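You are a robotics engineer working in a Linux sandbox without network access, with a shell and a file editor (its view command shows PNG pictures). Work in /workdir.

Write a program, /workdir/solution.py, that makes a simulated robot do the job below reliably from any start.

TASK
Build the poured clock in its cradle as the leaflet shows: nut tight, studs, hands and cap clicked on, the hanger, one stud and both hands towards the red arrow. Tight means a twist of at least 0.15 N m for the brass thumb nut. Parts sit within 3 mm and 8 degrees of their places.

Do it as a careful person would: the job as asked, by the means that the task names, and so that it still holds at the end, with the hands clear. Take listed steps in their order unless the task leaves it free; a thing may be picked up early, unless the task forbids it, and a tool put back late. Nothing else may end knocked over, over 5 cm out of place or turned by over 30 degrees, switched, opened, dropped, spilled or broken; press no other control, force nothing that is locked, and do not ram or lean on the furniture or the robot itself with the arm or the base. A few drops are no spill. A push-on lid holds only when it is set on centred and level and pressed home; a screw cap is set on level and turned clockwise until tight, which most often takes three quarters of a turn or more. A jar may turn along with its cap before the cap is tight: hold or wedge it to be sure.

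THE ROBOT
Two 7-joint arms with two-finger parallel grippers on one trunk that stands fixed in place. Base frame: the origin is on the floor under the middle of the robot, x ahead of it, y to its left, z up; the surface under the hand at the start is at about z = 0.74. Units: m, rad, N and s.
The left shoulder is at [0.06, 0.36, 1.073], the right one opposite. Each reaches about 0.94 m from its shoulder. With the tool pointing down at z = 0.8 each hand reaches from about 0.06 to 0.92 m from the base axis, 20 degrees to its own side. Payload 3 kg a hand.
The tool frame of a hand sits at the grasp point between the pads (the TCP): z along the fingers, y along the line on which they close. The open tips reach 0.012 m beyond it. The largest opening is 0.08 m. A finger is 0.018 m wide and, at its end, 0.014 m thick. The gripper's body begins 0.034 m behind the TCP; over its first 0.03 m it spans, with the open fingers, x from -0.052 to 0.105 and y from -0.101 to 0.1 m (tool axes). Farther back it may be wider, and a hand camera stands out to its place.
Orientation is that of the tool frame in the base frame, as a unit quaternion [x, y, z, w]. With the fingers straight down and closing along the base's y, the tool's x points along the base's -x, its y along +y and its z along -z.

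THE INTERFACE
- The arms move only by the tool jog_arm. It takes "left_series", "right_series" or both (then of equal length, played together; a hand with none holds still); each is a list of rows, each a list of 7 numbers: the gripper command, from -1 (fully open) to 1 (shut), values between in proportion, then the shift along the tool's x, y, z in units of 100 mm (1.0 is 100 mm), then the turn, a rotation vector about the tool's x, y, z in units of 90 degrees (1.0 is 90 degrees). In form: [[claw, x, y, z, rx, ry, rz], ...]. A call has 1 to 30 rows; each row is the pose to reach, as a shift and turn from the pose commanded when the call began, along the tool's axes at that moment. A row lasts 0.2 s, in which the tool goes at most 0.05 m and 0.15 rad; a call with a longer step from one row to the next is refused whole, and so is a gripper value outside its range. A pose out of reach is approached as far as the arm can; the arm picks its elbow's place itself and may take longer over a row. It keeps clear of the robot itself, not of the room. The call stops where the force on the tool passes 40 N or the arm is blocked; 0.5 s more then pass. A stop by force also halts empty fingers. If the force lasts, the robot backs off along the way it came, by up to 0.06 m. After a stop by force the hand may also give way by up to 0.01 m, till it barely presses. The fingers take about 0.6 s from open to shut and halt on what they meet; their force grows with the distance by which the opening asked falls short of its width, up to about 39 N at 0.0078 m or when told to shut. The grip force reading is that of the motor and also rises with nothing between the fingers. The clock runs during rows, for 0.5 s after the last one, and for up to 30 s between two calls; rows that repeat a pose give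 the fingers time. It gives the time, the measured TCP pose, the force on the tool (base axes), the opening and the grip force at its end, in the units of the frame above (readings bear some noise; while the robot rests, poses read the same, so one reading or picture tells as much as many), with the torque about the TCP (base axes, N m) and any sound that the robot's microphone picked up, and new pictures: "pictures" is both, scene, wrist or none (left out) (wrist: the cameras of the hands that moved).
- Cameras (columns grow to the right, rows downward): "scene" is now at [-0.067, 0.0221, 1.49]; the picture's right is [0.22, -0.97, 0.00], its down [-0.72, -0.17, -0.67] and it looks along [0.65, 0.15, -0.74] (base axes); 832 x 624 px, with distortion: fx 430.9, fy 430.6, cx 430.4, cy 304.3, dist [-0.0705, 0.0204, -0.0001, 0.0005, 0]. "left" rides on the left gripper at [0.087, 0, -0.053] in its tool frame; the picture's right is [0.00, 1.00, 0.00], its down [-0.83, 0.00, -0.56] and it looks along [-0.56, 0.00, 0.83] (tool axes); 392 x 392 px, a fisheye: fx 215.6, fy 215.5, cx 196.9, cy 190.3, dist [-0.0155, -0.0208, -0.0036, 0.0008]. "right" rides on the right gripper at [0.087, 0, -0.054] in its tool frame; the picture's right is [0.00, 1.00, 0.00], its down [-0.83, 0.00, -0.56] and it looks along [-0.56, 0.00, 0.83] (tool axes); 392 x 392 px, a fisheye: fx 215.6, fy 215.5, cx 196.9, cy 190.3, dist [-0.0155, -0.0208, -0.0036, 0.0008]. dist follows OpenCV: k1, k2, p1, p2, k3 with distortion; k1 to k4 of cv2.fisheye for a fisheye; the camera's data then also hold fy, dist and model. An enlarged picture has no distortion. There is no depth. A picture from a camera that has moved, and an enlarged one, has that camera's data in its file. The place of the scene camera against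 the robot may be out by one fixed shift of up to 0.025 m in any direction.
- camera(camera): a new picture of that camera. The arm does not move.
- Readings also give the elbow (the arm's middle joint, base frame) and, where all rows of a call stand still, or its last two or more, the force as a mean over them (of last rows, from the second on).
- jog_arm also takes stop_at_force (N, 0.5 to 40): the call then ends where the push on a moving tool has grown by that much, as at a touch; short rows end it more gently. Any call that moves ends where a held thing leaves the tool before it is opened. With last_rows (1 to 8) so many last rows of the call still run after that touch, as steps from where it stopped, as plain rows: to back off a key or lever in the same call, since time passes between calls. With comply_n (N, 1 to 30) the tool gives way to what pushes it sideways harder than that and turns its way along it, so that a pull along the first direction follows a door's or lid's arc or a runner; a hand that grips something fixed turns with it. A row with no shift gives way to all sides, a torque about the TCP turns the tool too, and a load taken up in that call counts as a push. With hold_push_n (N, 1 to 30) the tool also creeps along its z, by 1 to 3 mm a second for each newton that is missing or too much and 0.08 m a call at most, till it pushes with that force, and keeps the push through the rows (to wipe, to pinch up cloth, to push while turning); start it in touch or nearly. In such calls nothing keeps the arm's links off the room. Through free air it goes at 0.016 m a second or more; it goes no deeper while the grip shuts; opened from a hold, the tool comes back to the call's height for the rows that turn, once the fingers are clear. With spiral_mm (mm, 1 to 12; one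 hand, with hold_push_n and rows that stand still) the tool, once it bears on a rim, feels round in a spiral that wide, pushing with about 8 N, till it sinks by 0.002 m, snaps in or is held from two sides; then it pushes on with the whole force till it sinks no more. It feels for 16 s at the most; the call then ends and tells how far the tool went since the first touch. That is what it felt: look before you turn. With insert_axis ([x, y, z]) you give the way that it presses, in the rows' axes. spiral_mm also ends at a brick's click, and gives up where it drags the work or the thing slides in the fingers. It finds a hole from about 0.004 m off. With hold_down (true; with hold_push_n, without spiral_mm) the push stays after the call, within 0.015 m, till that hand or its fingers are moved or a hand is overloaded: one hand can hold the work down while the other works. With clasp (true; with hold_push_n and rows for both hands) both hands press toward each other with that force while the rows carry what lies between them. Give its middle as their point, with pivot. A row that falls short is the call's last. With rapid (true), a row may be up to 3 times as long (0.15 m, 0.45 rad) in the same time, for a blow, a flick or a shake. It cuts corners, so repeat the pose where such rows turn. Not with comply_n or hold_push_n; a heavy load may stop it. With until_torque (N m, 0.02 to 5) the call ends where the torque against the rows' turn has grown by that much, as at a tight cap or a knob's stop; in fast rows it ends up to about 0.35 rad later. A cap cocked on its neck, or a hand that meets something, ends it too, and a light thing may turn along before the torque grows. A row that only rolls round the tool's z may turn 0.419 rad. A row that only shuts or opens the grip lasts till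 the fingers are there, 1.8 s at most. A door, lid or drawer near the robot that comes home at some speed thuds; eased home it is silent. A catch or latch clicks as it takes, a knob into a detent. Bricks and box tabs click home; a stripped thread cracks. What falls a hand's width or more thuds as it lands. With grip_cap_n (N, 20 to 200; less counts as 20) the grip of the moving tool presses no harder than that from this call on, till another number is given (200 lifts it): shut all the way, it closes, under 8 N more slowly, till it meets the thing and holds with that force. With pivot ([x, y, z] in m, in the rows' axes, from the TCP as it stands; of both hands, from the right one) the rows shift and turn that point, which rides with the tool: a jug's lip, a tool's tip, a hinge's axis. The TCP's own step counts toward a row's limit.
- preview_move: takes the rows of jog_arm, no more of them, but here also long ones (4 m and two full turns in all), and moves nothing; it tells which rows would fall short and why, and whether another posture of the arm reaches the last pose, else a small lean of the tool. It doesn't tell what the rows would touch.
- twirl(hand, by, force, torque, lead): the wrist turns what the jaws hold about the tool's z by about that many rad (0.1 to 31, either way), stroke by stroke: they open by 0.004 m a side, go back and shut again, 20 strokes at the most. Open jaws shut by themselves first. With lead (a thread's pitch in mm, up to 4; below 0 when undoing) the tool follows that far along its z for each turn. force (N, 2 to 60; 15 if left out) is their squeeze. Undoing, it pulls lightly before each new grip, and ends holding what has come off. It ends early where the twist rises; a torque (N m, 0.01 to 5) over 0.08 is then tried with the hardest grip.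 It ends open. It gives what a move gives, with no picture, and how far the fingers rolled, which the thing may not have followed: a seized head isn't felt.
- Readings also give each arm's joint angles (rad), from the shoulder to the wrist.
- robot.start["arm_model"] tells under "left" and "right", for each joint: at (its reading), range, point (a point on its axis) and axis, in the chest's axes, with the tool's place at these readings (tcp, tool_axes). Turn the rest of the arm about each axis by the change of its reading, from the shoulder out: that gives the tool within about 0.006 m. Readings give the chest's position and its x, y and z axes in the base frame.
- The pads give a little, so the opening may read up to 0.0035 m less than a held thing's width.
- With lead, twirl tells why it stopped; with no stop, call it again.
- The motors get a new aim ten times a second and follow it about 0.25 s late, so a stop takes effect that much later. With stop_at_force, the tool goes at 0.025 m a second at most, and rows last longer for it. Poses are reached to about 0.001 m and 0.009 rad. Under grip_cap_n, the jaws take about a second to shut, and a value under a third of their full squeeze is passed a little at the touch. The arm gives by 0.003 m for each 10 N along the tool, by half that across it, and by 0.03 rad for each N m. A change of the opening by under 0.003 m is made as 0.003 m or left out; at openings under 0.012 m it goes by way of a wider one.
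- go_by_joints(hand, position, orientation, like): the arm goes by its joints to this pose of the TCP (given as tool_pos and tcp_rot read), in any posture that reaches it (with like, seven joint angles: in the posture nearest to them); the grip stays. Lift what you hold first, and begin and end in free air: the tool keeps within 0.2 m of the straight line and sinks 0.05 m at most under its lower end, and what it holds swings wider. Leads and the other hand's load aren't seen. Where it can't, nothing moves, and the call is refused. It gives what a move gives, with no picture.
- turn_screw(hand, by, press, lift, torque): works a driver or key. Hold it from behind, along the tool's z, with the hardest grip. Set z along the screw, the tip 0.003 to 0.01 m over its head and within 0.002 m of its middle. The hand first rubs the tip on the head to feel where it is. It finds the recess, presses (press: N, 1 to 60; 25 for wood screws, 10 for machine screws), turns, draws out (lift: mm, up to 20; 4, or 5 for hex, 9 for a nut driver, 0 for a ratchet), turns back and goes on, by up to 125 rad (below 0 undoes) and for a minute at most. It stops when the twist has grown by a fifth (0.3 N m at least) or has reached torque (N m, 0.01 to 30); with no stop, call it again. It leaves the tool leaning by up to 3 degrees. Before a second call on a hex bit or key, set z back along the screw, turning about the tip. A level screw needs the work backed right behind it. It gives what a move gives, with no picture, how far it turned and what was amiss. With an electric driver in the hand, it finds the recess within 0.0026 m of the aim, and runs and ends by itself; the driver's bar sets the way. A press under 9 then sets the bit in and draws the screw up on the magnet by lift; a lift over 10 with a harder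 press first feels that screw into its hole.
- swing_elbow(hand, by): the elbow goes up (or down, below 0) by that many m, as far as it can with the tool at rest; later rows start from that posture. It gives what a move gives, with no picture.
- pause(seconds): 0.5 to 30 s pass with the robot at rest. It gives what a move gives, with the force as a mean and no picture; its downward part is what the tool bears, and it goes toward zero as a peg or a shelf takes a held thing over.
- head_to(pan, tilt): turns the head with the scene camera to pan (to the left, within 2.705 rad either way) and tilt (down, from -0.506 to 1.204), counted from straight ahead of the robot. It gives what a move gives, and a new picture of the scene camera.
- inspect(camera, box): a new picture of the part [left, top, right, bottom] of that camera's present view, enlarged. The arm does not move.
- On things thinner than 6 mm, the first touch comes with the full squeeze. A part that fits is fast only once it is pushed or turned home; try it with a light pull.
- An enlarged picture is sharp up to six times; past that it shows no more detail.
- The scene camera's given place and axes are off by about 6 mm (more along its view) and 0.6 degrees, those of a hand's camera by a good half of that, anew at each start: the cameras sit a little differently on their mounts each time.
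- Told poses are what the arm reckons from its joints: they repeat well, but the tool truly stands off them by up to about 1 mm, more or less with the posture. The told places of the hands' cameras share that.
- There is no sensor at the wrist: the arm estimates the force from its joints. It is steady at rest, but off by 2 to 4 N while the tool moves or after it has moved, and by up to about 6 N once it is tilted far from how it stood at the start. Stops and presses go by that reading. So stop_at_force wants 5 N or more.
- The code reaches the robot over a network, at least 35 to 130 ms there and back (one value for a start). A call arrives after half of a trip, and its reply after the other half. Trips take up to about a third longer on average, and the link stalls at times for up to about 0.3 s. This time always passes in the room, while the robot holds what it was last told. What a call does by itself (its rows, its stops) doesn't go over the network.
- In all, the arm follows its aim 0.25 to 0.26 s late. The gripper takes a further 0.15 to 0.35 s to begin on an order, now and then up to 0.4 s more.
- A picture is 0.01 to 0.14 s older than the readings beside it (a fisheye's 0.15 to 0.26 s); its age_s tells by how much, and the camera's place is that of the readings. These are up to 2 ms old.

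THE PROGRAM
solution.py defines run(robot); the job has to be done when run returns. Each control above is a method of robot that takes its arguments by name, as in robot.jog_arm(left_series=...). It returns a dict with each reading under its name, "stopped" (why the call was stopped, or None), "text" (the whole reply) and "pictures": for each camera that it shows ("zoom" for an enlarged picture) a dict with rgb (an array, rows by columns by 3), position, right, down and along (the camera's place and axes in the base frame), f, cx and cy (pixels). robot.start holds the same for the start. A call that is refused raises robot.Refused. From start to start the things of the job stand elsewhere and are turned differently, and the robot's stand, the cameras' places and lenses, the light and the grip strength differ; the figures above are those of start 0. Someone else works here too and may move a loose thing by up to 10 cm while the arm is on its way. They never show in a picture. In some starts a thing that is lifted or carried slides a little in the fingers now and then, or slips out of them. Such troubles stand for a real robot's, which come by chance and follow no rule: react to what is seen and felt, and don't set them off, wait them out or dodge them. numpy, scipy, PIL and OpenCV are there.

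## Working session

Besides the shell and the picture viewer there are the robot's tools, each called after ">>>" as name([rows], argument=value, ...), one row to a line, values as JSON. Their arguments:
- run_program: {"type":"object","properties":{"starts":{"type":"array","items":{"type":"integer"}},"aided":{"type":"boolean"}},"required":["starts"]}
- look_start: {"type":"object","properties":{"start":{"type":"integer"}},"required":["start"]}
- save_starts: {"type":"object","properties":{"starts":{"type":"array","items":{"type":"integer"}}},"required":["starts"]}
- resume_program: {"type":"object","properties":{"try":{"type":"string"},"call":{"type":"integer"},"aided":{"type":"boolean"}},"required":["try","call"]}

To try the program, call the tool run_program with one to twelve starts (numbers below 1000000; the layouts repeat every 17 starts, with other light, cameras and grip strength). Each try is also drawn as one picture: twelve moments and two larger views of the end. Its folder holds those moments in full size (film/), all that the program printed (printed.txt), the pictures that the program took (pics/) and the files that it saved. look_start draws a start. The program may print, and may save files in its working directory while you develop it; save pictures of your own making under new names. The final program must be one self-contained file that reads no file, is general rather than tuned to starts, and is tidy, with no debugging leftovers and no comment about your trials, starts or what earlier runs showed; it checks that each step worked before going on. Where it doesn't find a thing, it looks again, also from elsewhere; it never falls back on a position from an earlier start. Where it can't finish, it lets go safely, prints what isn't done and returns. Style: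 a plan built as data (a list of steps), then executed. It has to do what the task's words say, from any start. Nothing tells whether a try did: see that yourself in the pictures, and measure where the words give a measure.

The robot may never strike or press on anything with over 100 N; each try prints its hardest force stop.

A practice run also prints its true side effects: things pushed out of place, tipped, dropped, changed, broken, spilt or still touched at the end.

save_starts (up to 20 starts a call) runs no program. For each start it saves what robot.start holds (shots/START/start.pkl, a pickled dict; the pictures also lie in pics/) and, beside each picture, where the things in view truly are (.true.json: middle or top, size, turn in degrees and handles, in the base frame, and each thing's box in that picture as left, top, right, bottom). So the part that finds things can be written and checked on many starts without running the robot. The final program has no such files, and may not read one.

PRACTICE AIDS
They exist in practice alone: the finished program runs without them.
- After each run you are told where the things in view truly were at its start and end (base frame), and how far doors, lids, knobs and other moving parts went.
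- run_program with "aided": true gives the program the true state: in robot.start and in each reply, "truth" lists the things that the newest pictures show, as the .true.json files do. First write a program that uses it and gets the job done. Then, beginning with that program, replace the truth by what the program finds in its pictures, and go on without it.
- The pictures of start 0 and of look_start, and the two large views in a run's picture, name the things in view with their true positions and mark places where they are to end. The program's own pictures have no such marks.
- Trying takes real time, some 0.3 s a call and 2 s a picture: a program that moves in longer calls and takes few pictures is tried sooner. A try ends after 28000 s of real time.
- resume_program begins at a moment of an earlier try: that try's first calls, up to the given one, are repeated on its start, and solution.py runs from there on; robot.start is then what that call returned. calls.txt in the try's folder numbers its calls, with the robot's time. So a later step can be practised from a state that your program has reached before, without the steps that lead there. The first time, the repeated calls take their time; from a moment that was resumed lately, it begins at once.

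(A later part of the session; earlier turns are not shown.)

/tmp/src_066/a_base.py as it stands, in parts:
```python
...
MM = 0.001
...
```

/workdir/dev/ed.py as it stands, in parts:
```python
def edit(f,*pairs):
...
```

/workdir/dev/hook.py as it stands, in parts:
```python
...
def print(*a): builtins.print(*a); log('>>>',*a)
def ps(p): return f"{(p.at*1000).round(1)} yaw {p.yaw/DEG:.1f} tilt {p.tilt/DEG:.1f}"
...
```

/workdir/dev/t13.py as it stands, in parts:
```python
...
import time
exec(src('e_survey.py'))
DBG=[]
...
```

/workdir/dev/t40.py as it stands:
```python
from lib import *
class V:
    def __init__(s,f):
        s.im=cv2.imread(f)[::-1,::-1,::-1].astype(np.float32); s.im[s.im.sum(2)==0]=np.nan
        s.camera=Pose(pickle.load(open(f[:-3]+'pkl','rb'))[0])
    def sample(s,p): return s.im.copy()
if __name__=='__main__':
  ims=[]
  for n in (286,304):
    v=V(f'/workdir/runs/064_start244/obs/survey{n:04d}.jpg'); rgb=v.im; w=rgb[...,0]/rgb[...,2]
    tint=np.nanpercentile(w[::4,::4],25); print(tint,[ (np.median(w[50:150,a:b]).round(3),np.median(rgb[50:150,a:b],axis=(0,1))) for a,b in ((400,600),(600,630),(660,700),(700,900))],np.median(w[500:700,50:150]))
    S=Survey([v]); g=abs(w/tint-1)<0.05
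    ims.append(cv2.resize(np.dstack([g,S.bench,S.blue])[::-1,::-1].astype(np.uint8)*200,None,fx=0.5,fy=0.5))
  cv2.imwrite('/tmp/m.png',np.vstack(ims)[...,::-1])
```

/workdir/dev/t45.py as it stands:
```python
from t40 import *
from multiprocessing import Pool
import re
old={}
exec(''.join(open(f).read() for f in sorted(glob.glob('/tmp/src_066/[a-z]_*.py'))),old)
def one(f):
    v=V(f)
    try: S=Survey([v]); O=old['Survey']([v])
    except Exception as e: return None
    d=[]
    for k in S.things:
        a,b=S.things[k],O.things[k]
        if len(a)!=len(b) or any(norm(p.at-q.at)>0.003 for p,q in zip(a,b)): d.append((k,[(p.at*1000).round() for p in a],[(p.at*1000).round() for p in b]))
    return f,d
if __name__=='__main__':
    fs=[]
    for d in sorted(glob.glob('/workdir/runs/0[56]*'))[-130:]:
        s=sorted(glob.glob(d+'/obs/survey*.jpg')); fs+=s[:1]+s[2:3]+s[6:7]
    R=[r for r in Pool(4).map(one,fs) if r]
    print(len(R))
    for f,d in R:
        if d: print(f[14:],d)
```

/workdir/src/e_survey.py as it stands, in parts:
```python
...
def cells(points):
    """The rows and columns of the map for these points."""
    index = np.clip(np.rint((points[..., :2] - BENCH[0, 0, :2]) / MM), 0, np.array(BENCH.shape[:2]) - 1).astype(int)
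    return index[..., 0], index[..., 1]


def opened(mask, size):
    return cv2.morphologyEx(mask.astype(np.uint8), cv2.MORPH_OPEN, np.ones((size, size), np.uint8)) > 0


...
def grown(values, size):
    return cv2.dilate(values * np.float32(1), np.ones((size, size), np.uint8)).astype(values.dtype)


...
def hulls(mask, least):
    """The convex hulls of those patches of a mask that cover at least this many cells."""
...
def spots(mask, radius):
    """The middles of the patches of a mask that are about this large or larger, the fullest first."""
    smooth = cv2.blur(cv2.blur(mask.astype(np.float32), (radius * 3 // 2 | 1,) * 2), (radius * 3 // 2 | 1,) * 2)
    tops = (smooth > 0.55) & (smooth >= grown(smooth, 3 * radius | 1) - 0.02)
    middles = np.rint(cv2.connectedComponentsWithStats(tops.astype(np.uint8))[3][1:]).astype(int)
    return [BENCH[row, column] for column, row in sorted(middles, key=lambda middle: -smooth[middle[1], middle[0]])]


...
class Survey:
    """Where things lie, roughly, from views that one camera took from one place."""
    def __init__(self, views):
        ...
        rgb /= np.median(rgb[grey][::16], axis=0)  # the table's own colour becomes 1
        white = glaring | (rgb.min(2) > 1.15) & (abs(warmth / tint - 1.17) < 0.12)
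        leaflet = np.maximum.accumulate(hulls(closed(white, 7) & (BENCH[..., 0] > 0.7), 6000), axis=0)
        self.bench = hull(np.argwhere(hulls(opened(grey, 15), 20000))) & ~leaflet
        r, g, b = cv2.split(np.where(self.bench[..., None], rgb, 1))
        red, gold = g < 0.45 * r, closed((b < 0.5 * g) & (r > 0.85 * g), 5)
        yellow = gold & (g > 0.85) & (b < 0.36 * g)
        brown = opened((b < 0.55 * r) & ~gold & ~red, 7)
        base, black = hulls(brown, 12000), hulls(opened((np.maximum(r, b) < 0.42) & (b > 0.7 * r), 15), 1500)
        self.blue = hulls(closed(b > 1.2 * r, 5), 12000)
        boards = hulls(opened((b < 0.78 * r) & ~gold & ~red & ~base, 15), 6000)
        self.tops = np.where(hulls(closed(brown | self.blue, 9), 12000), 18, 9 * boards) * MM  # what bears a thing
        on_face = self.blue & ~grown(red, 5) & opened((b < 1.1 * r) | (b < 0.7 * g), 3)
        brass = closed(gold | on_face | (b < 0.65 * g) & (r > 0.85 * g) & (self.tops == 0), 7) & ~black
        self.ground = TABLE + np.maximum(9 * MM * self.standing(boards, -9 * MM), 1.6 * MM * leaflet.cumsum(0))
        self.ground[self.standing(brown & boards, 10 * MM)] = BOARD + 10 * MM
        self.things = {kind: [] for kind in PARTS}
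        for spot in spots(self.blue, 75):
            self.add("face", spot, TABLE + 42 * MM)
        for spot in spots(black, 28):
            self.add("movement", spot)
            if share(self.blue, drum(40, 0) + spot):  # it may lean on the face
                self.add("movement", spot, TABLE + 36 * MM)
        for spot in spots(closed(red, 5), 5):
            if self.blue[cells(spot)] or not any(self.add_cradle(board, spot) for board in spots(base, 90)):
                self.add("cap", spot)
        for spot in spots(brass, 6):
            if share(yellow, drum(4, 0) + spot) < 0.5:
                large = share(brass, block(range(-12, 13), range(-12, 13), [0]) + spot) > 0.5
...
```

>>> resume_program(try="067_start303", call=39, aided=true)

```text
start 303: the program ran to its end; ended at 269 s after 81 calls; force stops 0; side effects: none; picture: runs/070_start303/film.png
truly, at the start (base frame, m): clock cradle middle [0.727, -0.038, 0.763], turned 79.0 degrees; black clock movement middle [0.56, 0.28, 0.773], turned 158.0 degrees; poured clock face middle [0.734, 0.273, 0.782], turned -78.0 degrees; brass thumb nut middle [0.448, -0.242, 0.744], turned -168.0 degrees; brass hour stud middle [0.788, -0.258, 0.756], turned -174.0 degrees; brass hour stud middle [0.687, -0.333, 0.756], turned -61.0 degrees; brass hour stud middle [0.891, -0.422, 0.747], turned 115.0 degrees; brass hour stud middle [0.819, -0.318, 0.756], turned 61.0 degrees; short yellow hand middle [0.69, -0.235, 0.759], turned -90.0 degrees; long white hand middle [0.699, -0.295, 0.759], turned -90.0 degrees; red centre cap middle [0.854, -0.407, 0.753], turned 22.0 degrees; clock face board middle [0.685, 0.263, 0.759], turned -78.0 degrees; clock hand board middle [0.728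, -0.3, 0.749], turned -90.0 degrees
truly, at the end (base frame, m): clock cradle middle [0.727, -0.038, 0.763], turned 79.0 degrees; black clock movement middle [0.734, -0.04, 0.794], turned 79.0 degrees; poured clock face middle [0.743, -0.042, 0.789], turned -88.0 degrees; brass thumb nut middle [0.448, -0.242, 0.744], turned -168.0 degrees; brass hour stud middle [0.788, -0.258, 0.756], turned -174.0 degrees; brass hour stud middle [0.687, -0.333, 0.756], turned -61.0 degrees; brass hour stud middle [0.891, -0.422, 0.747], turned 115.0 degrees; brass hour stud middle [0.819, -0.318, 0.756], turned 61.0 degrees; short yellow hand middle [0.69, -0.235, 0.759], turned -90.0 degrees; long white hand middle [0.699, -0.295, 0.759], turned -90.0 degrees; red centre cap middle [0.854, -0.407, 0.753], turned 22.0 degrees
The clock is built.
```

```bash
cd /workdir; W=190 dev/lg 070_start303 1 | head -60; dev/ob 070_start303 "range(0,12)" 4 380
```

```text
=== step 1 at call 17 real 49s: movement into the nest, hanger to the arrow
 survey cra:[742 -40] fac:[724 271] nut:[664 218],[449 -242] stu:[814 -312],[684 -328],[780 -252],[885 -414] yel:[667 -232] whi:[673 -292] cap:[848 -400]
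 obs0 fitted<identify s0.34 [661.9 217.5 769.9] y53.5 t5.1 d[-14.2 8.9 1.9] || movement[648, 201, 791]y-130t44 face[734, 273, 782]y12t0
 obs2 fitted<identify s0.79 [664,218.2 780.5] y140.3 t43.4 d[-8.5 9.6 11.7] || movement[648, 201, 791]y-130t44 face[734, 273, 782]y12t0
 route 0.2s right cost 3.40 mid [-4,0,10.3] pick [649,205.9 792.8] hd 50 ln -31 rl -12 place [738.7 -41.7 788.9] hd -11 ln 10 rl 0
 obs4 spot<sight s0.68 [663.1 216.6 778.9] y-119.5 t43.3 d[-1,-1.6 -1.5] || movement[648, 201, 791]y-130t44 face[734, 273, 782]y12t0
 obs5 spot<sight s0.76 [663,216.9 778.8] y-119.6 t43.4 d[0.1 0.3 0.2] || movement[648, 201, 791]y-130t44 face[734, 273, 782]y12t0
43 150s lower<close_on r [651.9 207.6 799.5] hd 50 ln -31 rl -12 F[0,0,4] w66.0 
44 152s lower<close_on r [651.7 207.7 790.6] hd 50 ln -31 rl -12 F[0,-1,5] w66.0 
 obs6 see_load<spot s0.89 [-5.7 0.1 18.3] y0.0 t170.2 d[0.1 0.1 0.3]
 obs7 spot<sight s0.92 [741.1 -41.6 769.7] y168.9 t0.0 d[0.3 0.5 0.4] || cradle[727, -38, 763]y169t0 movement[739, -47, 822]y-112t0
 obs8 see_load<spot s0.81 [-5.7 0.1 18.6] y0.0 t171.0 d[0,0,0.3]
 obs9 spot<sight s0.85 [740.8 -41.4 769.5] y169.0 t0.0 d[0.3 0.2 0.2] || cradle[727, -38, 763]y169t0 movement[736, -41, 810]y169t0
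51 165s insert<seat_part r [737.8 -40.6 800.2] hd -11 ln 9 rl 0 F[0,0,0] w55.0 
52 168s lower<insert r [738.1 -40.9 788.4] hd -11 ln 9 rl 0 F[1,0,2] w55.0 
 obs10 fitted<identify s0.69 [740,-41.9 769.8] y-101.2 t0.5 d[0.8 0.5 0.3] || cradle[727, -38, 763]y169t0 movement[733, -39, 794]y169t0
 obs12 fitted<identify s0.69 [740,-41.9 769.8] y168.8 t0.4 d[-4.2 0.2 -1.1] || cradle[727, -38, 763]y169t0 movement[733, -39, 794]y169t0
=== step 2 at call 59 real 136s: face over the shaft
 survey cra:[743 -40] mov:[755 -42] fac:[723 270] nut:[449 -242] stu:[813 -312],[684 -328],[780 -252],[884 -414] yel:[666 -232] whi:[672 -292] cap:[848 -400]
 obs14 fitted<identify s0.95 [734.1 275,779.1] y0.0 t0.2 d[10.8 5.3 0.1] || face[734, 273, 782]y12t0 cradle[727, -38, 763]y169t0
 obs16 lift_face<fit_face s0.83 [730.8 273.5 779.1] y0.0 t0.1 d[-3.3 -1.5 0,] || face[734, 273, 782]y12t0 cradle[727, -38, 763]y169t0
72 208s lift_face<fit_face l [718.6 317.2 803.5] hd 20 ln 0 rl -51 F[0,1,-3] w79.5 
73 212s lift_face<fit_face l [713,333.9 801.2] hd 20 ln 0 rl -49 F[0,1,-3] w21.0 
75 216s lift_face<fit_face l [714.6 329.5 830.3] hd 20 ln 0 rl -67 F[1,0,-3] w6.0 
76 218s lift_face<fit_face l [714.1 329.5 880.7] hd 19 ln 0 rl -67 F[1,1,-4] w6.0 
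 obs17 hold_face<fit_face s0.86 [735.1 -46.8 826,] y-169.8 t18.2 d[-5.1 -6.5 -1.8] || face[740, -47, 829]y2t18 movement[733, -39, 794]y169t0
79 223s hold_face<fit_face l [734.1 29.3 854.4] hd 11 ln 0 rl -72 F[0,1,-4] w6.0 
 obs18 hold_face<fit_face s0.82 [740.3 -41,828.5] y-169.9 t18.3 d[0,0.1 0,] || face[745, -41, 832]y2t18 movement[733, -39, 794]y169t0
81 224s hold_face<fit_face l [734,29.3 854.2] hd 10 ln 0 rl -72 F[0,1,-4] w6.0 
 obs19 check_cradle<fit_face s0.85 [740.6 -41.6 740,] y169.1 t0.0 d[0.7 0.2 0,] || cradle[727, -38, 763]y169t0 movement[733, -39, 794]y169t0
83 225s lay_face<fit_face l [734.1 29.2 851.2] hd 10 ln 0 rl -72 F[0,2,-4] w6.0 
84 228s lower<lay_face l [733.8 28.8 834.8] hd 10 ln 0 rl -72 F[0,1,-3] w6.0 
85 235s lay_face<fit_face l [730,50.6 810.5] hd 10 ln 0 rl -52 F[1,0,-3] w78.8 
86 237s lay_face<fit_face l [726.2 70.1 890.5] hd 10 ln 0 rl -52 F[1,0,-3] w78.8 
 obs20 fitted<identify s0.95 [741.8 -42.7 784.9] y168.9 t0.6 d[1.9 0.8 -1.2] || face[743, -42, 789]y2t0 movement[734, -40, 794]y169t0
>>> The clock is built.
=== end at call 98 real 219s
```

View /tmp/m.png

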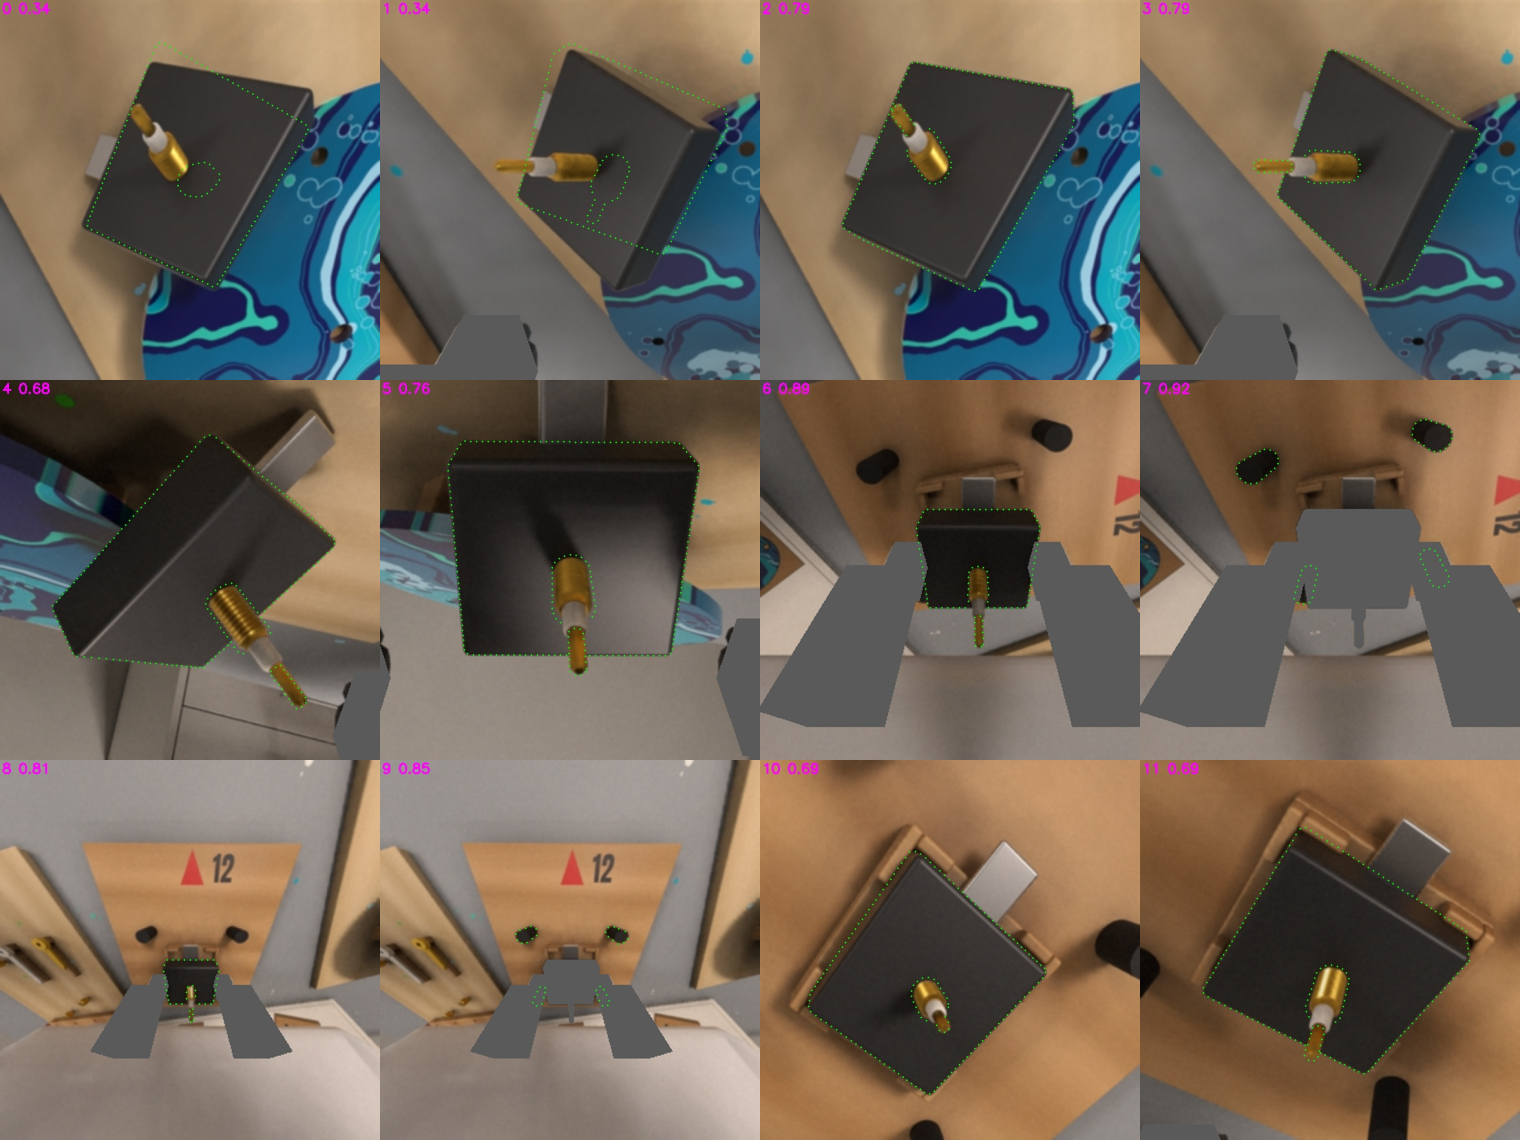

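```bash
cd /workdir/dev; cat > t46.py <<'E'
from t40 import *
f=sorted(glob.glob('/workdir/runs/070_start303/obs/survey*.jpg'))[0]
v=V(f); rgb=v.im.copy(); w=rgb[...,0]/rgb[...,2]; tint=np.nanpercentile(w[::4,::4],25); grey=abs(w/tint-1)<0.05
S=Survey([v]); rgb/=np.median(rgb[grey][::16],axis=0); r,g,b=cv2.split(np.where(S.bench[...,None],rgb,1))
for dx in (-20,0,20):
  print([rgb[cells(np.array([.685+dx*MM,.228+dy*MM,0]))].round(2) for dy in (-20,0,20)])
from multiprocessing import Pool
def one(f):
    v=V(f); rgb=v.im.copy(); w=rgb[...,0]/rgb[...,2]; tint=np.nanpercentile(w[::4,::4],25); grey=abs(w/tint-1)<0.05
    try: S=Survey([v])
    except Exception: return None
    rgb/=np.median(rgb[grey][::16],axis=0); r,g,b=cv2.split(np.where(S.bench[...,None],rgb,1))
    dark=[len(spots(hulls(opened((np.maximum(r,b)<k)&(b>0.7*r),15),1500),28)) for k in (0.42,0.5,0.55)]
    m=opened((np.maximum(r,b)<0.42)&(b>0.7*r),21)
    table=opened(grey&S.bench&~grown(m,41),25)
    return f[14:],dark,np.percentile(np.maximum(r,b)[m],75) if m.any() else np.nan,np.percentile(np.maximum(r,b)[table],0.3)
fs=[]
for d in sorted(glob.glob('/workdir/runs/0[56]*'))[-130:]:
    s=sorted(glob.glob(d+'/obs/survey*.jpg')); fs+=s[:1]+s[6:7]
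R=[r for r in Pool(4).map(one,fs) if r]
print(len(R),np.nanpercentile([r[2:] for r in R],[0,5,50,95,100],axis=0))
print([sum(r[1][i]!=r[1][0] for r in R) for i in (1,2)])
E
python3 -W ignore t46.py
```

```text
[array([0.47, 0.45, 0.44], dtype=float32), array([0.44, 0.42, 0.44], dtype=float32), array([0.33, 0.26, 0.17], dtype=float32)]
[array([0.41, 0.4 , 0.4 ], dtype=float32), array([0.39, 0.39, 0.37], dtype=float32), array([0.47, 0.46, 0.45], dtype=float32)]
[array([0.45, 0.45, 0.47], dtype=float32), array([0.46, 0.44, 0.45], dtype=float32), array([0.45, 0.46, 0.44], dtype=float32)]
196 [[0.22 0.48]
 [0.25 0.51]
 [0.3  0.6 ]
 [0.35 0.66]
 [0.4  0.69]]
[6, 18]
```

```bash
cd /workdir/dev; python3 - <<'E'
from ed import edit
edit('e_survey.py',
("""        base, black = hulls(brown, 12000), hulls(opened((np.maximum(r, b) < 0.42) & (b > 0.7 * r), 15), 1500)
""","""        base, neutral = hulls(brown, 12000), abs(b / r - 1) < 0.3
        black, dusky = (hulls(opened(neutral & (np.maximum(r, b) < shade), 15), 1500) for shade in (0.42, 0.52))
"""),
("""        for spot in spots(black, 28):
""","""        for spot in spots(black, 28) or spots(dusky, 28):
"""))
E
cat > t46.py <<'E'
from t40 import *
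f=sorted(glob.glob('/workdir/runs/070_start303/obs/survey*.jpg'))[0]
print([ps(p) for p in Survey([V(f)]).things['movement']])
E
python3 -W ignore t46.py; python3 -W ignore t45.py | cut -c1-200 | tail -30
```

```text
['[682.6 218.7 749. ] yaw 0.0 tilt 0.0', '[662.8 213.2 768. ] yaw 0.0 tilt 0.0']
300
051_start136/obs/survey0197.jpg [('movement', [array([1011., -151.,  740.])], [])]
054_start166/obs/survey0075.jpg [('movement', [array([645., 314., 749.]), array([627., 306., 768.])], [])]
054_start168/obs/survey0114.jpg [('movement', [array([568.,  79., 740.])], [])]
064_start237/obs/survey0007.jpg [('movement', [array([523., 382., 749.])], [array([520., 381., 749.])])]
064_start237/obs/survey0018.jpg [('movement', [array([535., 372., 749.])], [array([532., 370., 749.])])]
065_start244/obs/survey0020.jpg [('movement', [array([540., 278., 749.])], [array([537., 279., 749.])])]
065_start248/obs/survey0145.jpg [('movement', [array([1011.,  -97.,  740.])], [])]
065_start254/obs/survey0007.jpg [('movement', [array([571., 373., 749.])], [array([567., 372., 749.])])]
065_start254/obs/survey0018.jpg [('movement', [array([536., 365., 749.])], [array([532., 363., 749.])])]
066_start259/obs/survey0009.jpg [('movement', [array([506., 276., 749.])], [array([504., 273., 749.])])]
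068_start303/obs/survey0008.jpg [('movement', [array([589., 277., 749.])], [array([586., 275., 749.])])]
069_start271/obs/survey0007.jpg [('movement', [array([525., 389., 749.])], [array([522., 387., 749.])])]
```

```bash
cd /workdir; SAVE=0 dev/mk 99; awk 'length>120' src/*.py | wc -l; du -sh runs; df -h /workdir | tail -1
```

```text
0
22G	runs
/dev/vda        252G   23G   59G  28% /
```

>>> run_program(starts=[278,279,280,281,282,283,284,285,286,287,288,289], aided=true)

```text
start 278: the program ran to its end; ended at 1097 s after 496 calls; force stops 0; side effects: none; picture: runs/071_start278/film.png
truly, at the start (base frame, m): clock cradle middle [0.686, -0.07, 0.763], turned 90.0 degrees; black clock movement middle [0.539, 0.274, 0.773], turned 166.0 degrees; poured clock face middle [0.7, 0.333, 0.782], turned -100.0 degrees; brass thumb nut middle [0.395, -0.247, 0.744], turned -66.0 degrees; brass hour stud middle [0.738, -0.201, 0.756], turned -161.0 degrees; brass hour stud middle [0.752, -0.285, 0.756], turned 69.0 degrees; brass hour stud middle [0.785, -0.42, 0.747], turned -42.0 degrees; short yellow hand middle [0.64, -0.235, 0.759], turned -90.0 degrees; long white hand middle [0.649, -0.295, 0.759], turned -90.0 degrees; red centre cap middle [0.724, -0.281, 0.753], turned -14.0 degrees; clock hand board middle [0.678, -0.3, 0.749], turned -90.0 degrees; clock face board middle [0.651, 0.342, 0.759], turned -100.0 degrees
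truly, at the end (base frame, m): clock cradle middle [0.686, -0.07, 0.763], turned 90.0 degrees; black clock movement middle [0.691, -0.071, 0.794], turned 90.0 degrees; poured clock face middle [0.7, -0.071, 0.789], turned -88.0 degrees; brass thumb nut middle [0.7, -0.071, 0.796], turned -60.0 degrees; brass hour stud middle [0.629, -0.073, 0.794], turned -148.0 degrees; brass hour stud middle [0.771, -0.068, 0.794], turned 151.0 degrees; brass hour stud middle [0.702, -0.142, 0.794], turned 87.0 degrees; brass hour stud middle [0.698, 0.0, 0.794], turned -102.0 degrees; short yellow hand middle [0.682, -0.071, 0.805], turned 90.0 degrees; long white hand middle [0.673, -0.07, 0.811], turned 88.0 degrees; red centre cap middle [0.7, -0.071, 0.818], turned 16.0 degrees; clock face board middle [0.651, 0.343, 0.759], turned -100.0 degrees
nut tight, a stud hole to the arrow: the nut is not where it was seen
The clock is built.

start 279: the program ran to its end; ended at 1189 s after 544 calls; force stops 0; side effects: none; picture: runs/071_start279/film.png
truly, at the start (base frame, m): clock cradle middle [0.641, 0.084, 0.763], turned -114.0 degrees; black clock movement middle [0.35, 0.275, 0.764], turned 46.0 degrees; poured clock face middle [0.728, 0.35, 0.782], turned -90.0 degrees; brass thumb nut middle [0.545, -0.333, 0.753], turned 19.0 degrees; brass hour stud middle [0.719, -0.198, 0.756], turned 24.0 degrees; brass hour stud middle [0.757, -0.333, 0.756], turned 119.0 degrees; brass hour stud middle [0.645, -0.149, 0.756], turned -38.0 degrees; brass hour stud middle [0.789, -0.35, 0.756], turned 89.0 degrees; short yellow hand middle [0.637, -0.178, 0.759], turned -92.0 degrees; long white hand middle [0.645, -0.238, 0.759], turned -92.0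 degrees; red centre cap middle [0.634, -0.287, 0.753], turned 179.0 degrees; clock hand board middle [0.673, -0.244, 0.749], turned -92.0 degrees; clock face board middle [0.678, 0.35, 0.759], turned -90.0 degrees
truly, at the end (base frame, m): clock cradle middle [0.641, 0.084, 0.763], turned -114.0 degrees; black clock movement middle [0.634, 0.087, 0.794], turned -114.0 degrees; poured clock face middle [0.626, 0.089, 0.789], turned -114.0 degrees; brass thumb nut middle [0.626, 0.09, 0.796], turned 30.0 degrees; brass hour stud middle [0.655, 0.154, 0.794], turned 52.0 degrees; brass hour stud middle [0.598, 0.024, 0.794], turned 156.0 degrees; brass hour stud middle [0.691, 0.061, 0.794], turned -73.0 degrees; brass hour stud middle [0.561, 0.118, 0.794], turned 38.0 degrees; short yellow hand middle [0.643, 0.083, 0.805], turned -114.0 degrees; long white hand middle [0.651, 0.08, 0.811], turned -112.0 degrees; red centre cap middle [0.626, 0.09, 0.818], turned -144.0 degrees
nut tight, a stud hole to the arrow: the nut has slipped out of the fingers
second stud clicked in: the stud has slipped out of the fingers
The clock is built.

start 280: the program ran to its end; ended at 1167 s after 505 calls; force stops 0; side effects: none; picture: runs/071_start280/film.png
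truly, at the start (base frame, m): clock cradle middle [0.756, 0.108, 0.763], turned -14.0 degrees; black clock movement middle [0.503, 0.332, 0.768], turned 131.0 degrees; poured clock face middle [0.745, 0.414, 0.782], turned -96.0 degrees; brass thumb nut middle [0.592, -0.136, 0.753], turned -121.0 degrees; brass hour stud middle [0.701, -0.089, 0.756], turned -61.0 degrees; brass hour stud middle [0.781, -0.284, 0.756], turned 47.0 degrees; short yellow hand middle [0.681, -0.124, 0.759], turned -89.0 degrees; long white hand middle [0.691, -0.184, 0.759], turned -89.0 degrees; red centre cap middle [0.752, -0.148, 0.753], turned 152.0 degrees; clock face board middle [0.695, 0.42, 0.759], turned -96.0 degrees; clock hand board middle [0.72, -0.189, 0.749], turned -89.0 degrees
truly, at the end (base frame, m): clock cradle middle [0.756, 0.108, 0.763], turned -14.0 degrees; black clock movement middle [0.755, 0.103, 0.794], turned -14.0 degrees; poured clock face middle [0.753, 0.094, 0.789], turned -103.0 degrees; brass thumb nut middle [0.753, 0.094, 0.796], turned -107.0 degrees; brass hour stud middle [0.822, 0.078, 0.794], turned -15.0 degrees; brass hour stud middle [0.736, 0.025, 0.794], turned -91.0 degrees; brass hour stud middle [0.769, 0.163, 0.794], turned 78.0 degrees; brass hour stud middle [0.683, 0.111, 0.794], turned -154.0 degrees; short yellow hand middle [0.756, 0.112, 0.805], turned -11.0 degrees; long white hand middle [0.759, 0.12, 0.811], turned -14.0 degrees; red centre cap middle [0.753, 0.094, 0.818], turned 167.0 degrees
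The clock is built.

start 281: the program ran to its end; ended at 989 s after 448 calls; force stops 0; side effects: none; picture: runs/071_start281/film.png
truly, at the start (base frame, m): clock cradle middle [0.697, -0.054, 0.763], turned 77.0 degrees; black clock movement middle [0.53, 0.182, 0.773], turned 7.0 degrees; poured clock face middle [0.728, 0.262, 0.782], turned -89.0 degrees; brass thumb nut middle [0.527, -0.252, 0.753], turned -3.0 degrees; brass hour stud middle [0.692, -0.357, 0.756], turned -123.0 degrees; brass hour stud middle [0.738, -0.37, 0.756], turned 172.0 degrees; brass hour stud middle [0.754, -0.221, 0.746], turned -38.0 degrees; brass hour stud middle [0.684, -0.323, 0.756], turned 32.0 degrees; short yellow hand middle [0.627, -0.297, 0.759], turned -93.0 degrees; long white hand middle [0.633, -0.357, 0.759], turned -93.0 degrees; red centre cap middle [0.745, -0.337, 0.753], turned -70.0 degrees; clock hand board middle [0.661, -0.364, 0.749], turned -93.0 degrees
truly, at the end (base frame, m): clock cradle middle [0.698, -0.054, 0.763], turned 77.0 degrees; black clock movement middle [0.703, -0.056, 0.794], turned 77.0 degrees; poured clock face middle [0.712, -0.058, 0.789], turned -102.0 degrees; brass thumb nut middle [0.712, -0.058, 0.796], turned -8.0 degrees; brass hour stud middle [0.727, 0.012, 0.794], turned -88.0 degrees; brass hour stud middle [0.642, -0.043, 0.794], turned 164.0 degrees; brass hour stud middle [0.697, -0.127, 0.794], turned -116.0 degrees; brass hour stud middle [0.781, -0.073, 0.794], turned 93.0 degrees; short yellow hand middle [0.694, -0.054, 0.805], turned 76.0 degrees; long white hand middle [0.685, -0.052, 0.811], turned 77.0 degrees; red centre cap middle [0.712, -0.058, 0.818], turned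 -39.0 degrees; clock hand board middle [0.661, -0.364, 0.749], turned -93.0 degrees
The clock is built.

start 282: the program ran to its end; ended at 1365 s after 660 calls; force stops 0; side effects: none; picture: runs/071_start282/film.png
truly, at the start (base frame, m): clock cradle middle [0.638, 0.122, 0.763], turned -5.0 degrees; black clock movement middle [0.562, 0.411, 0.77], turned 97.0 degrees; poured clock face middle [0.781, 0.493, 0.782], turned -91.0 degrees; brass thumb nut middle [0.529, -0.141, 0.753], turned -79.0 degrees; brass hour stud middle [0.62, -0.19, 0.756], turned -174.0 degrees; brass hour stud middle [0.7, -0.062, 0.756], turned -64.0 degrees; brass hour stud middle [0.745, -0.128, 0.756], turned 147.0 degrees; brass hour stud middle [0.841, -0.243, 0.747], turned -142.0 degrees; short yellow hand middle [0.64, -0.085, 0.759], turned -90.0 degrees; long white hand middle [0.649, -0.145, 0.759], turned -90.0 degrees; red centre cap middle [0.712, -0.209, 0.753], turned -26.0 degrees; clock hand board middle [0.678, -0.15, 0.749], turned -90.0 degrees; clock face board middle [0.731, 0.494, 0.759], turned -91.0 degrees
truly, at the end (base frame, m): clock cradle middle [0.638, 0.121, 0.763], turned -5.0 degrees; black clock movement middle [0.637, 0.115, 0.794], turned -6.0 degrees; poured clock face middle [0.636, 0.106, 0.789], turned -95.0 degrees; brass thumb nut middle [0.636, 0.106, 0.796], turned -82.0 degrees; brass hour stud middle [0.707, 0.1, 0.794], turned -151.0 degrees; brass hour stud middle [0.642, 0.177, 0.794], turned -55.0 degrees; brass hour stud middle [0.63, 0.035, 0.794], turned 172.0 degrees; brass hour stud middle [0.565, 0.112, 0.794], turned 6.0 degrees; short yellow hand middle [0.64, 0.124, 0.805],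 turned -12.0 degrees; long white hand middle [0.639, 0.133, 0.811], turned -6.0 degrees; red centre cap middle [0.636, 0.106, 0.818], turned -3.0 degrees
fourth stud clicked in: the stud is not where it was seen
yellow hand clicked on, to the arrow: the yellow hand is not in its place
yellow hand clicked on, to the arrow: the yellow hand is not in its place
yellow hand clicked on, to the arrow: the yellow hand is not in its place
yellow hand clicked on, to the arrow: the yellow hand is not in its place
yellow hand clicked on, to the arrow: the yellow hand is not in its place
yellow hand clicked on, to the arrow: the yellow hand is not in its place
yellow hand clicked on, to the arrow: the yellow hand is not in its place
yellow hand clicked on, to the arrow: the yellow hand is not in its place
yellow hand clicked on, to the arrow: the yellow hand is not in its place
The clock is built.

start 283: the program ran to its end; ended at 1058 s after 468 calls; force stops 0; side effects: none; picture: runs/071_start283/film.png
truly, at the start (base frame, m): clock cradle middle [0.649, 0.102, 0.763], turned -85.0 degrees; black clock movement middle [0.545, 0.289, 0.773], turned -170.0 degrees; poured clock face middle [0.709, 0.389, 0.782], turned -84.0 degrees; brass thumb nut middle [0.524, -0.13, 0.749], turned 75.0 degrees; brass hour stud middle [0.71, -0.155, 0.756], turned 13.0 degrees; brass hour stud middle [0.679, -0.396, 0.746], turned -4.0 degrees; brass hour stud middle [0.705, -0.298, 0.756], turned -17.0 degrees; short yellow hand middle [0.64, -0.185, 0.759], turned -90.0 degrees; long white hand middle [0.649, -0.245, 0.759], turned -90.0 degrees; red centre cap middle [0.787, -0.351, 0.753], turned 172.0 degrees; clock hand board middle [0.678, -0.25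, 0.749], turned -90.0 degrees; clock face board middle [0.659, 0.384, 0.759], turned -84.0 degrees
truly, at the end (base frame, m): clock cradle middle [0.649, 0.102, 0.763], turned -85.0 degrees; black clock movement middle [0.642, 0.1, 0.794], turned -85.0 degrees; poured clock face middle [0.632, 0.099, 0.789], turned -84.0 degrees; brass thumb nut middle [0.633, 0.099, 0.796], turned 92.0 degrees; brass hour stud middle [0.703, 0.107, 0.794], turned 34.0 degrees; brass hour stud middle [0.562, 0.092, 0.794], turned -18.0 degrees; brass hour stud middle [0.625, 0.17, 0.794], turned -143.0 degrees; brass hour stud middle [0.64, 0.029, 0.794], turned 21.0 degrees; short yellow hand middle [0.651, 0.101, 0.805], turned -86.0 degrees; long white hand middle [0.66, 0.101, 0.811], turned -86.0 degrees; red centre cap middle [0.633, 0.099, 0.818], turned 117.0 degrees; clock face board middle [0.659, 0.384, 0.759], turned -84.0 degrees
The clock is built.

start 284: the program ran to its end; ended at 1215 s after 528 calls; force stops 0; side effects: none; picture: runs/071_start284/film.png
truly, at the start (base frame, m): clock cradle middle [0.728, 0.0, 0.763], turned -90.0 degrees; black clock movement middle [0.472, 0.231, 0.768], turned 122.0 degrees; poured clock face middle [0.728, 0.294, 0.782], turned -102.0 degrees; brass thumb nut middle [0.548, -0.191, 0.744], turned -34.0 degrees; brass hour stud middle [0.786, -0.294, 0.756], turned -70.0 degrees; brass hour stud middle [0.799, -0.254, 0.756], turned 15.0 degrees; brass hour stud middle [0.791, -0.182, 0.747], turned -144.0 degrees; short yellow hand middle [0.69, -0.235, 0.759], turned -90.0 degrees; long white hand middle [0.699, -0.295, 0.759], turned -90.0 degrees; red centre cap middle [0.796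, -0.214, 0.753], turned -63.0 degrees; clock face board middle [0.679, 0.304, 0.759], turned -102.0 degrees; clock hand board middle [0.728, -0.3, 0.749], turned -90.0 degrees
truly, at the end (base frame, m): clock cradle middle [0.728, 0.0, 0.763], turned -90.0 degrees; black clock movement middle [0.722, -0.001, 0.794], turned -89.0 degrees; poured clock face middle [0.713, -0.001, 0.789], turned -89.0 degrees; brass thumb nut middle [0.713, -0.001, 0.796], turned -35.0 degrees; brass hour stud middle [0.784, 0.0, 0.794], turned -69.0 degrees; brass hour stud middle [0.711, 0.069, 0.794], turned -13.0 degrees; brass hour stud middle [0.642, -0.003, 0.794], turned -164.0 degrees; brass hour stud middle [0.714, -0.072, 0.794], turned 174.0 degrees; short yellow hand middle [0.731, 0.0, 0.805], turned -89.0 degrees; long white hand middle [0.74, -0.002, 0.811], turned -92.0 degrees; red centre cap middle [0.713, -0.001, 0.818], turned -44.0 degrees
first stud clicked in: the stud has slipped out of the fingers
The clock is built.

start 285: the program ran to its end; ended at 1102 s after 496 calls; force stops 0; side effects: none; picture: runs/071_start285/film.png
truly, at the start (base frame, m): clock cradle middle [0.694, 0.079, 0.763], turned -154.0 degrees; black clock movement middle [0.523, 0.412, 0.773], turned 82.0 degrees; poured clock face middle [0.709, 0.368, 0.782], turned -97.0 degrees; brass thumb nut middle [0.514, -0.317, 0.744], turned -164.0 degrees; brass hour stud middle [0.767, -0.166, 0.756], turned 10.0 degrees; brass hour stud middle [0.719, -0.337, 0.756], turned 12.0 degrees; brass hour stud middle [0.691, -0.216, 0.756], turned -100.0 degrees; brass hour stud middle [0.682, -0.279, 0.756], turned -177.0 degrees; short yellow hand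 middle [0.64, -0.185, 0.759], turned -90.0 degrees; long white hand middle [0.649, -0.245, 0.759], turned -90.0 degrees; red centre cap middle [0.777, -0.37, 0.744], turned 162.0 degrees; clock face board middle [0.66, 0.374, 0.759], turned -97.0 degrees; clock hand board middle [0.678, -0.25, 0.749], turned -90.0 degrees; clock leaflet middle [0.943, 0.05, 0.873], turned -90.0 degrees
truly, at the end (base frame, m): clock cradle middle [0.694, 0.079, 0.763], turned -154.0 degrees; black clock movement middle [0.69, 0.085, 0.794], turned -154.0 degrees; poured clock face middle [0.685, 0.093, 0.789], turned -67.0 degrees; brass thumb nut middle [0.686, 0.093, 0.796], turned -140.0 degrees; brass hour stud middle [0.658, 0.159, 0.794], turned 61.0 degrees; brass hour stud middle [0.62, 0.066, 0.794], turned 52.0 degrees; brass hour stud middle [0.751, 0.121, 0.794], turned -92.0 degrees; brass hour stud middle [0.713, 0.028, 0.794], turned -109.0 degrees; short yellow hand middle [0.694, 0.077, 0.805], turned -152.0 degrees; long white hand middle [0.698, 0.069, 0.811], turned -154.0 degrees; red centre cap middle [0.686, 0.093, 0.818], turned 113.0 degrees; clock face board middle [0.66, 0.374, 0.759], turned -97.0 degrees
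The clock is built.

start 286: the program ran to its end; ended at 498 s after 242 calls; force stops 0; side effects: none; picture: runs/071_start286/film.png
truly, at the start (base frame, m): clock cradle middle [0.727, -0.038, 0.763], turned 79.0 degrees; black clock movement middle [0.56, 0.28, 0.773], turned 158.0 degrees; poured clock face middle [0.734, 0.273, 0.782], turned -78.0 degrees; brass thumb nut middle [0.448, -0.242, 0.744], turned -168.0 degrees; brass hour stud middle [0.687, -0.333, 0.756], turned -61.0 degrees; short yellow hand middle [0.69, -0.235, 0.759], turned -90.0 degrees; long white hand middle [0.699, -0.295, 0.759], turned -90.0 degrees; clock face board middle [0.685, 0.263, 0.759], turned -78.0 degrees; clock hand board middle [0.728, -0.3, 0.749], turned -90.0 degrees
truly, at the end (base frame, m): clock cradle middle [0.727, -0.038, 0.763], turned 79.0 degrees; black clock movement middle [0.733, -0.04, 0.794], turned 79.0 degrees; poured clock face middle [0.743, -0.042, 0.789], turned -89.0 degrees; brass thumb nut middle [0.448, -0.242, 0.744], turned -168.0 degrees; brass hour stud middle [0.687, -0.333, 0.756], turned -61.0 degrees; short yellow hand middle [0.69, -0.235, 0.759], turned -90.0 degrees; long white hand middle [0.699, -0.295, 0.759], turned -90.0 degrees
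face over the shaft: the face does not lie flat round the shaft
face over the shaft: the face does not lie flat round the shaft
face over the shaft: the face does not lie flat round the shaft
face over the shaft: the face does not lie flat round the shaft
face over the shaft: the face does not lie flat round the shaft
face over the shaft: the face does not lie flat round the shaft
face over the shaft: the face does not lie flat round the shaft
face over the shaft: the face does not lie flat round the shaft
face over the shaft: the face does not lie flat round the shaft
face over the shaft: the face does not lie flat round the shaft
Not done: face over the shaft; nut tight, a stud hole to the arrow; first stud clicked in; second stud clicked in; third stud clicked in; fourth stud clicked in; yellow hand clicked on, to the arrow; white hand clicked on, to the arrow; cap clicked on

start 287: the program ran to its end; ended at 1137 s after 533 calls; force stops 0; side effects: none; picture: runs/071_start287/film.png
truly, at the start (base frame, m): clock cradle middle [0.741, -0.081, 0.763], turned 160.0 degrees; black clock movement middle [0.621, 0.129, 0.773], turned -173.0 degrees; poured clock face middle [0.766, 0.26, 0.782], turned -82.0 degrees; brass thumb nut middle [0.684, -0.314, 0.753], turned -167.0 degrees; short yellow hand middle [0.74, -0.285, 0.759], turned -90.0 degrees; long white hand middle [0.749, -0.345, 0.759], turned -90.0 degrees; clock hand board middle [0.778, -0.35, 0.749], turned -90.0 degrees
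truly, at the end (base frame, m): clock cradle middle [0.741, -0.081, 0.763], turned 160.0 degrees; black clock movement middle [0.742, -0.076, 0.794], turned 160.0 degrees; poured clock face middle [0.746, -0.068, 0.789], turned -110.0 degrees; brass thumb nut middle [0.745, -0.068, 0.796], turned -162.0 degrees; brass hour stud middle [0.722, -0.134, 0.794], turned -154.0 degrees; brass hour stud middle [0.679, -0.044, 0.794], turned 77.0 degrees; brass hour stud middle [0.769, -0.001, 0.794], turned -81.0 degrees; short yellow hand middle [0.739, -0.085, 0.805], turned 160.0 degrees; long white hand middle [0.735, -0.093, 0.811], turned 158.0 degrees; red centre cap middle [0.745, -0.068, 0.818], turned -33.0 degrees
cap clicked on: the cap has slipped out of the fingers
The clock is built.

start 288: the program ran to its end; ended at 1578 s after 655 calls; force stops 1, the hardest at 43 N; side effects: none; picture: runs/071_start288/film.png
truly, at the start (base frame, m): clock cradle middle [0.639, 0.116, 0.763], turned 103.0 degrees; black clock movement middle [0.529, 0.363, 0.773], turned 109.0 degrees; poured clock face middle [0.698, 0.428, 0.782], turned -94.0 degrees; brass thumb nut middle [0.546, -0.061, 0.753], turned -43.0 degrees; brass hour stud middle [0.647, -0.171, 0.756], turned -105.0 degrees; brass hour stud middle [0.682, -0.248, 0.756], turned -118.0 degrees; brass hour stud middle [0.694, -0.038, 0.756], turned 65.0 degrees; brass hour stud middle [0.723, -0.246, 0.756], turned 151.0 degrees; short yellow hand middle [0.623, -0.08, 0.759], turned -87.0 degrees; long white hand middle [0.635, -0.139, 0.759], turned -87.0 degrees; red centre cap middle [0.75, -0.148, 0.753], turned -75.0 degrees; clock hand board middle [0.664, -0.143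, 0.749], turned -87.0 degrees; clock face board middle [0.648, 0.431, 0.759], turned -94.0 degrees
truly, at the end (base frame, m): clock cradle middle [0.636, 0.116, 0.763], turned 103.0 degrees; black clock movement middle [0.389, 0.01, 0.764], turned 60.0 degrees; poured clock face middle [0.396, 0.005, 0.759], turned -123.0 degrees; brass thumb nut middle [0.397, 0.005, 0.766], turned -75.0 degrees; brass hour stud middle [0.456, -0.033, 0.764], turned -72.0 degrees; brass hour stud middle [0.435, 0.065, 0.764], turned -134.0 degrees; brass hour stud middle [0.358, -0.054, 0.764], turned 22.0 degrees; brass hour stud middle [0.337, 0.044, 0.764], turned 81.0 degrees; short yellow hand middle [0.381, 0.014, 0.775], turned 60.0 degrees; long white hand middle [0.625, -0.115, 0.751], turned -63.0 degrees; red centre cap middle [0.75, -0.148, 0.753], turned -75.0 degrees; clock face board middle [0.648, 0.431, 0.759], turned -94.0 degrees
nut tight, a stud hole to the arrow: the nut has slipped out of the fingers
white hand clicked on, to the arrow: the white hand has slipped out of the fingers
white hand clicked on, to the arrow: the fingers have missed the white hand
white hand clicked on, to the arrow: the white hand is not where it was seen
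white hand clicked on, to the arrow: the cradle is not to be made out
white hand clicked on, to the arrow: the cradle is not to be made out
white hand clicked on, to the arrow: the cradle is not to be made out
white hand clicked on, to the arrow: the cradle is not to be made out
white hand clicked on, to the arrow: the cradle is not to be made out
white hand clicked on, to the arrow: the cradle is not to be made out
white hand clicked on, to the arrow: the cradle is not to be made out
Not done: white hand clicked on, to the arrow; cap clicked on

start 289: the program ran to its end; ended at 1197 s after 526 calls; force stops 0; side effects: none; picture: runs/071_start289/film.png
truly, at the start (base frame, m): clock cradle middle [0.697, 0.156, 0.763], turned 82.0 degrees; black clock movement middle [0.519, 0.473, 0.773], turned 141.0 degrees; poured clock face middle [0.715, 0.483, 0.782], turned -91.0 degrees; brass thumb nut middle [0.518, -0.181, 0.749], turned -162.0 degrees; brass hour stud middle [0.682, -0.274, 0.747], turned 53.0 degrees; brass hour stud middle [0.643, -0.219, 0.756], turned 173.0 degrees; brass hour stud middle [0.749, -0.214, 0.756], turned 124.0 degrees; brass hour stud middle [0.65, -0.114, 0.756], turned -118.0 degrees; short yellow hand middle [0.64, -0.085, 0.759], turned -90.0 degrees; long white hand middle [0.649, -0.145, 0.759], turned -90.0 degrees; red centre cap middle [0.696, -0.203, 0.753], turned -131.0 degrees; clock hand board middle [0.678, -0.15, 0.749], turned -90.0 degrees; clock face board middle [0.665, 0.485, 0.759], turned -91.0 degrees
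truly, at the end (base frame, m): clock cradle middle [0.696, 0.155, 0.763], turned 82.0 degrees; black clock movement middle [0.702, 0.154, 0.794], turned 82.0 degrees; poured clock face middle [0.71, 0.153, 0.789], turned -98.0 degrees; brass thumb nut middle [0.711, 0.153, 0.796], turned 112.0 degrees; brass hour stud middle [0.7, 0.083, 0.794], turned -5.0 degrees; brass hour stud middle [0.72, 0.223, 0.794], turned -148.0 degrees; brass hour stud middle [0.64, 0.163, 0.794], turned 147.0 degrees; brass hour stud middle [0.781, 0.143, 0.794], turned -51.0 degrees; short yellow hand middle [0.693, 0.155, 0.805], turned 85.0 degrees; long white hand middle [0.684, 0.159, 0.811], turned 77.0 degrees; red centre cap middle [0.711, 0.153, 0.818], turned -109.0 degrees; clock face board middle [0.665, 0.485, 0.759], turned -91.0 degrees
nut tight, a stud hole to the arrow: the nut is not where it was seen
The clock is built.
```

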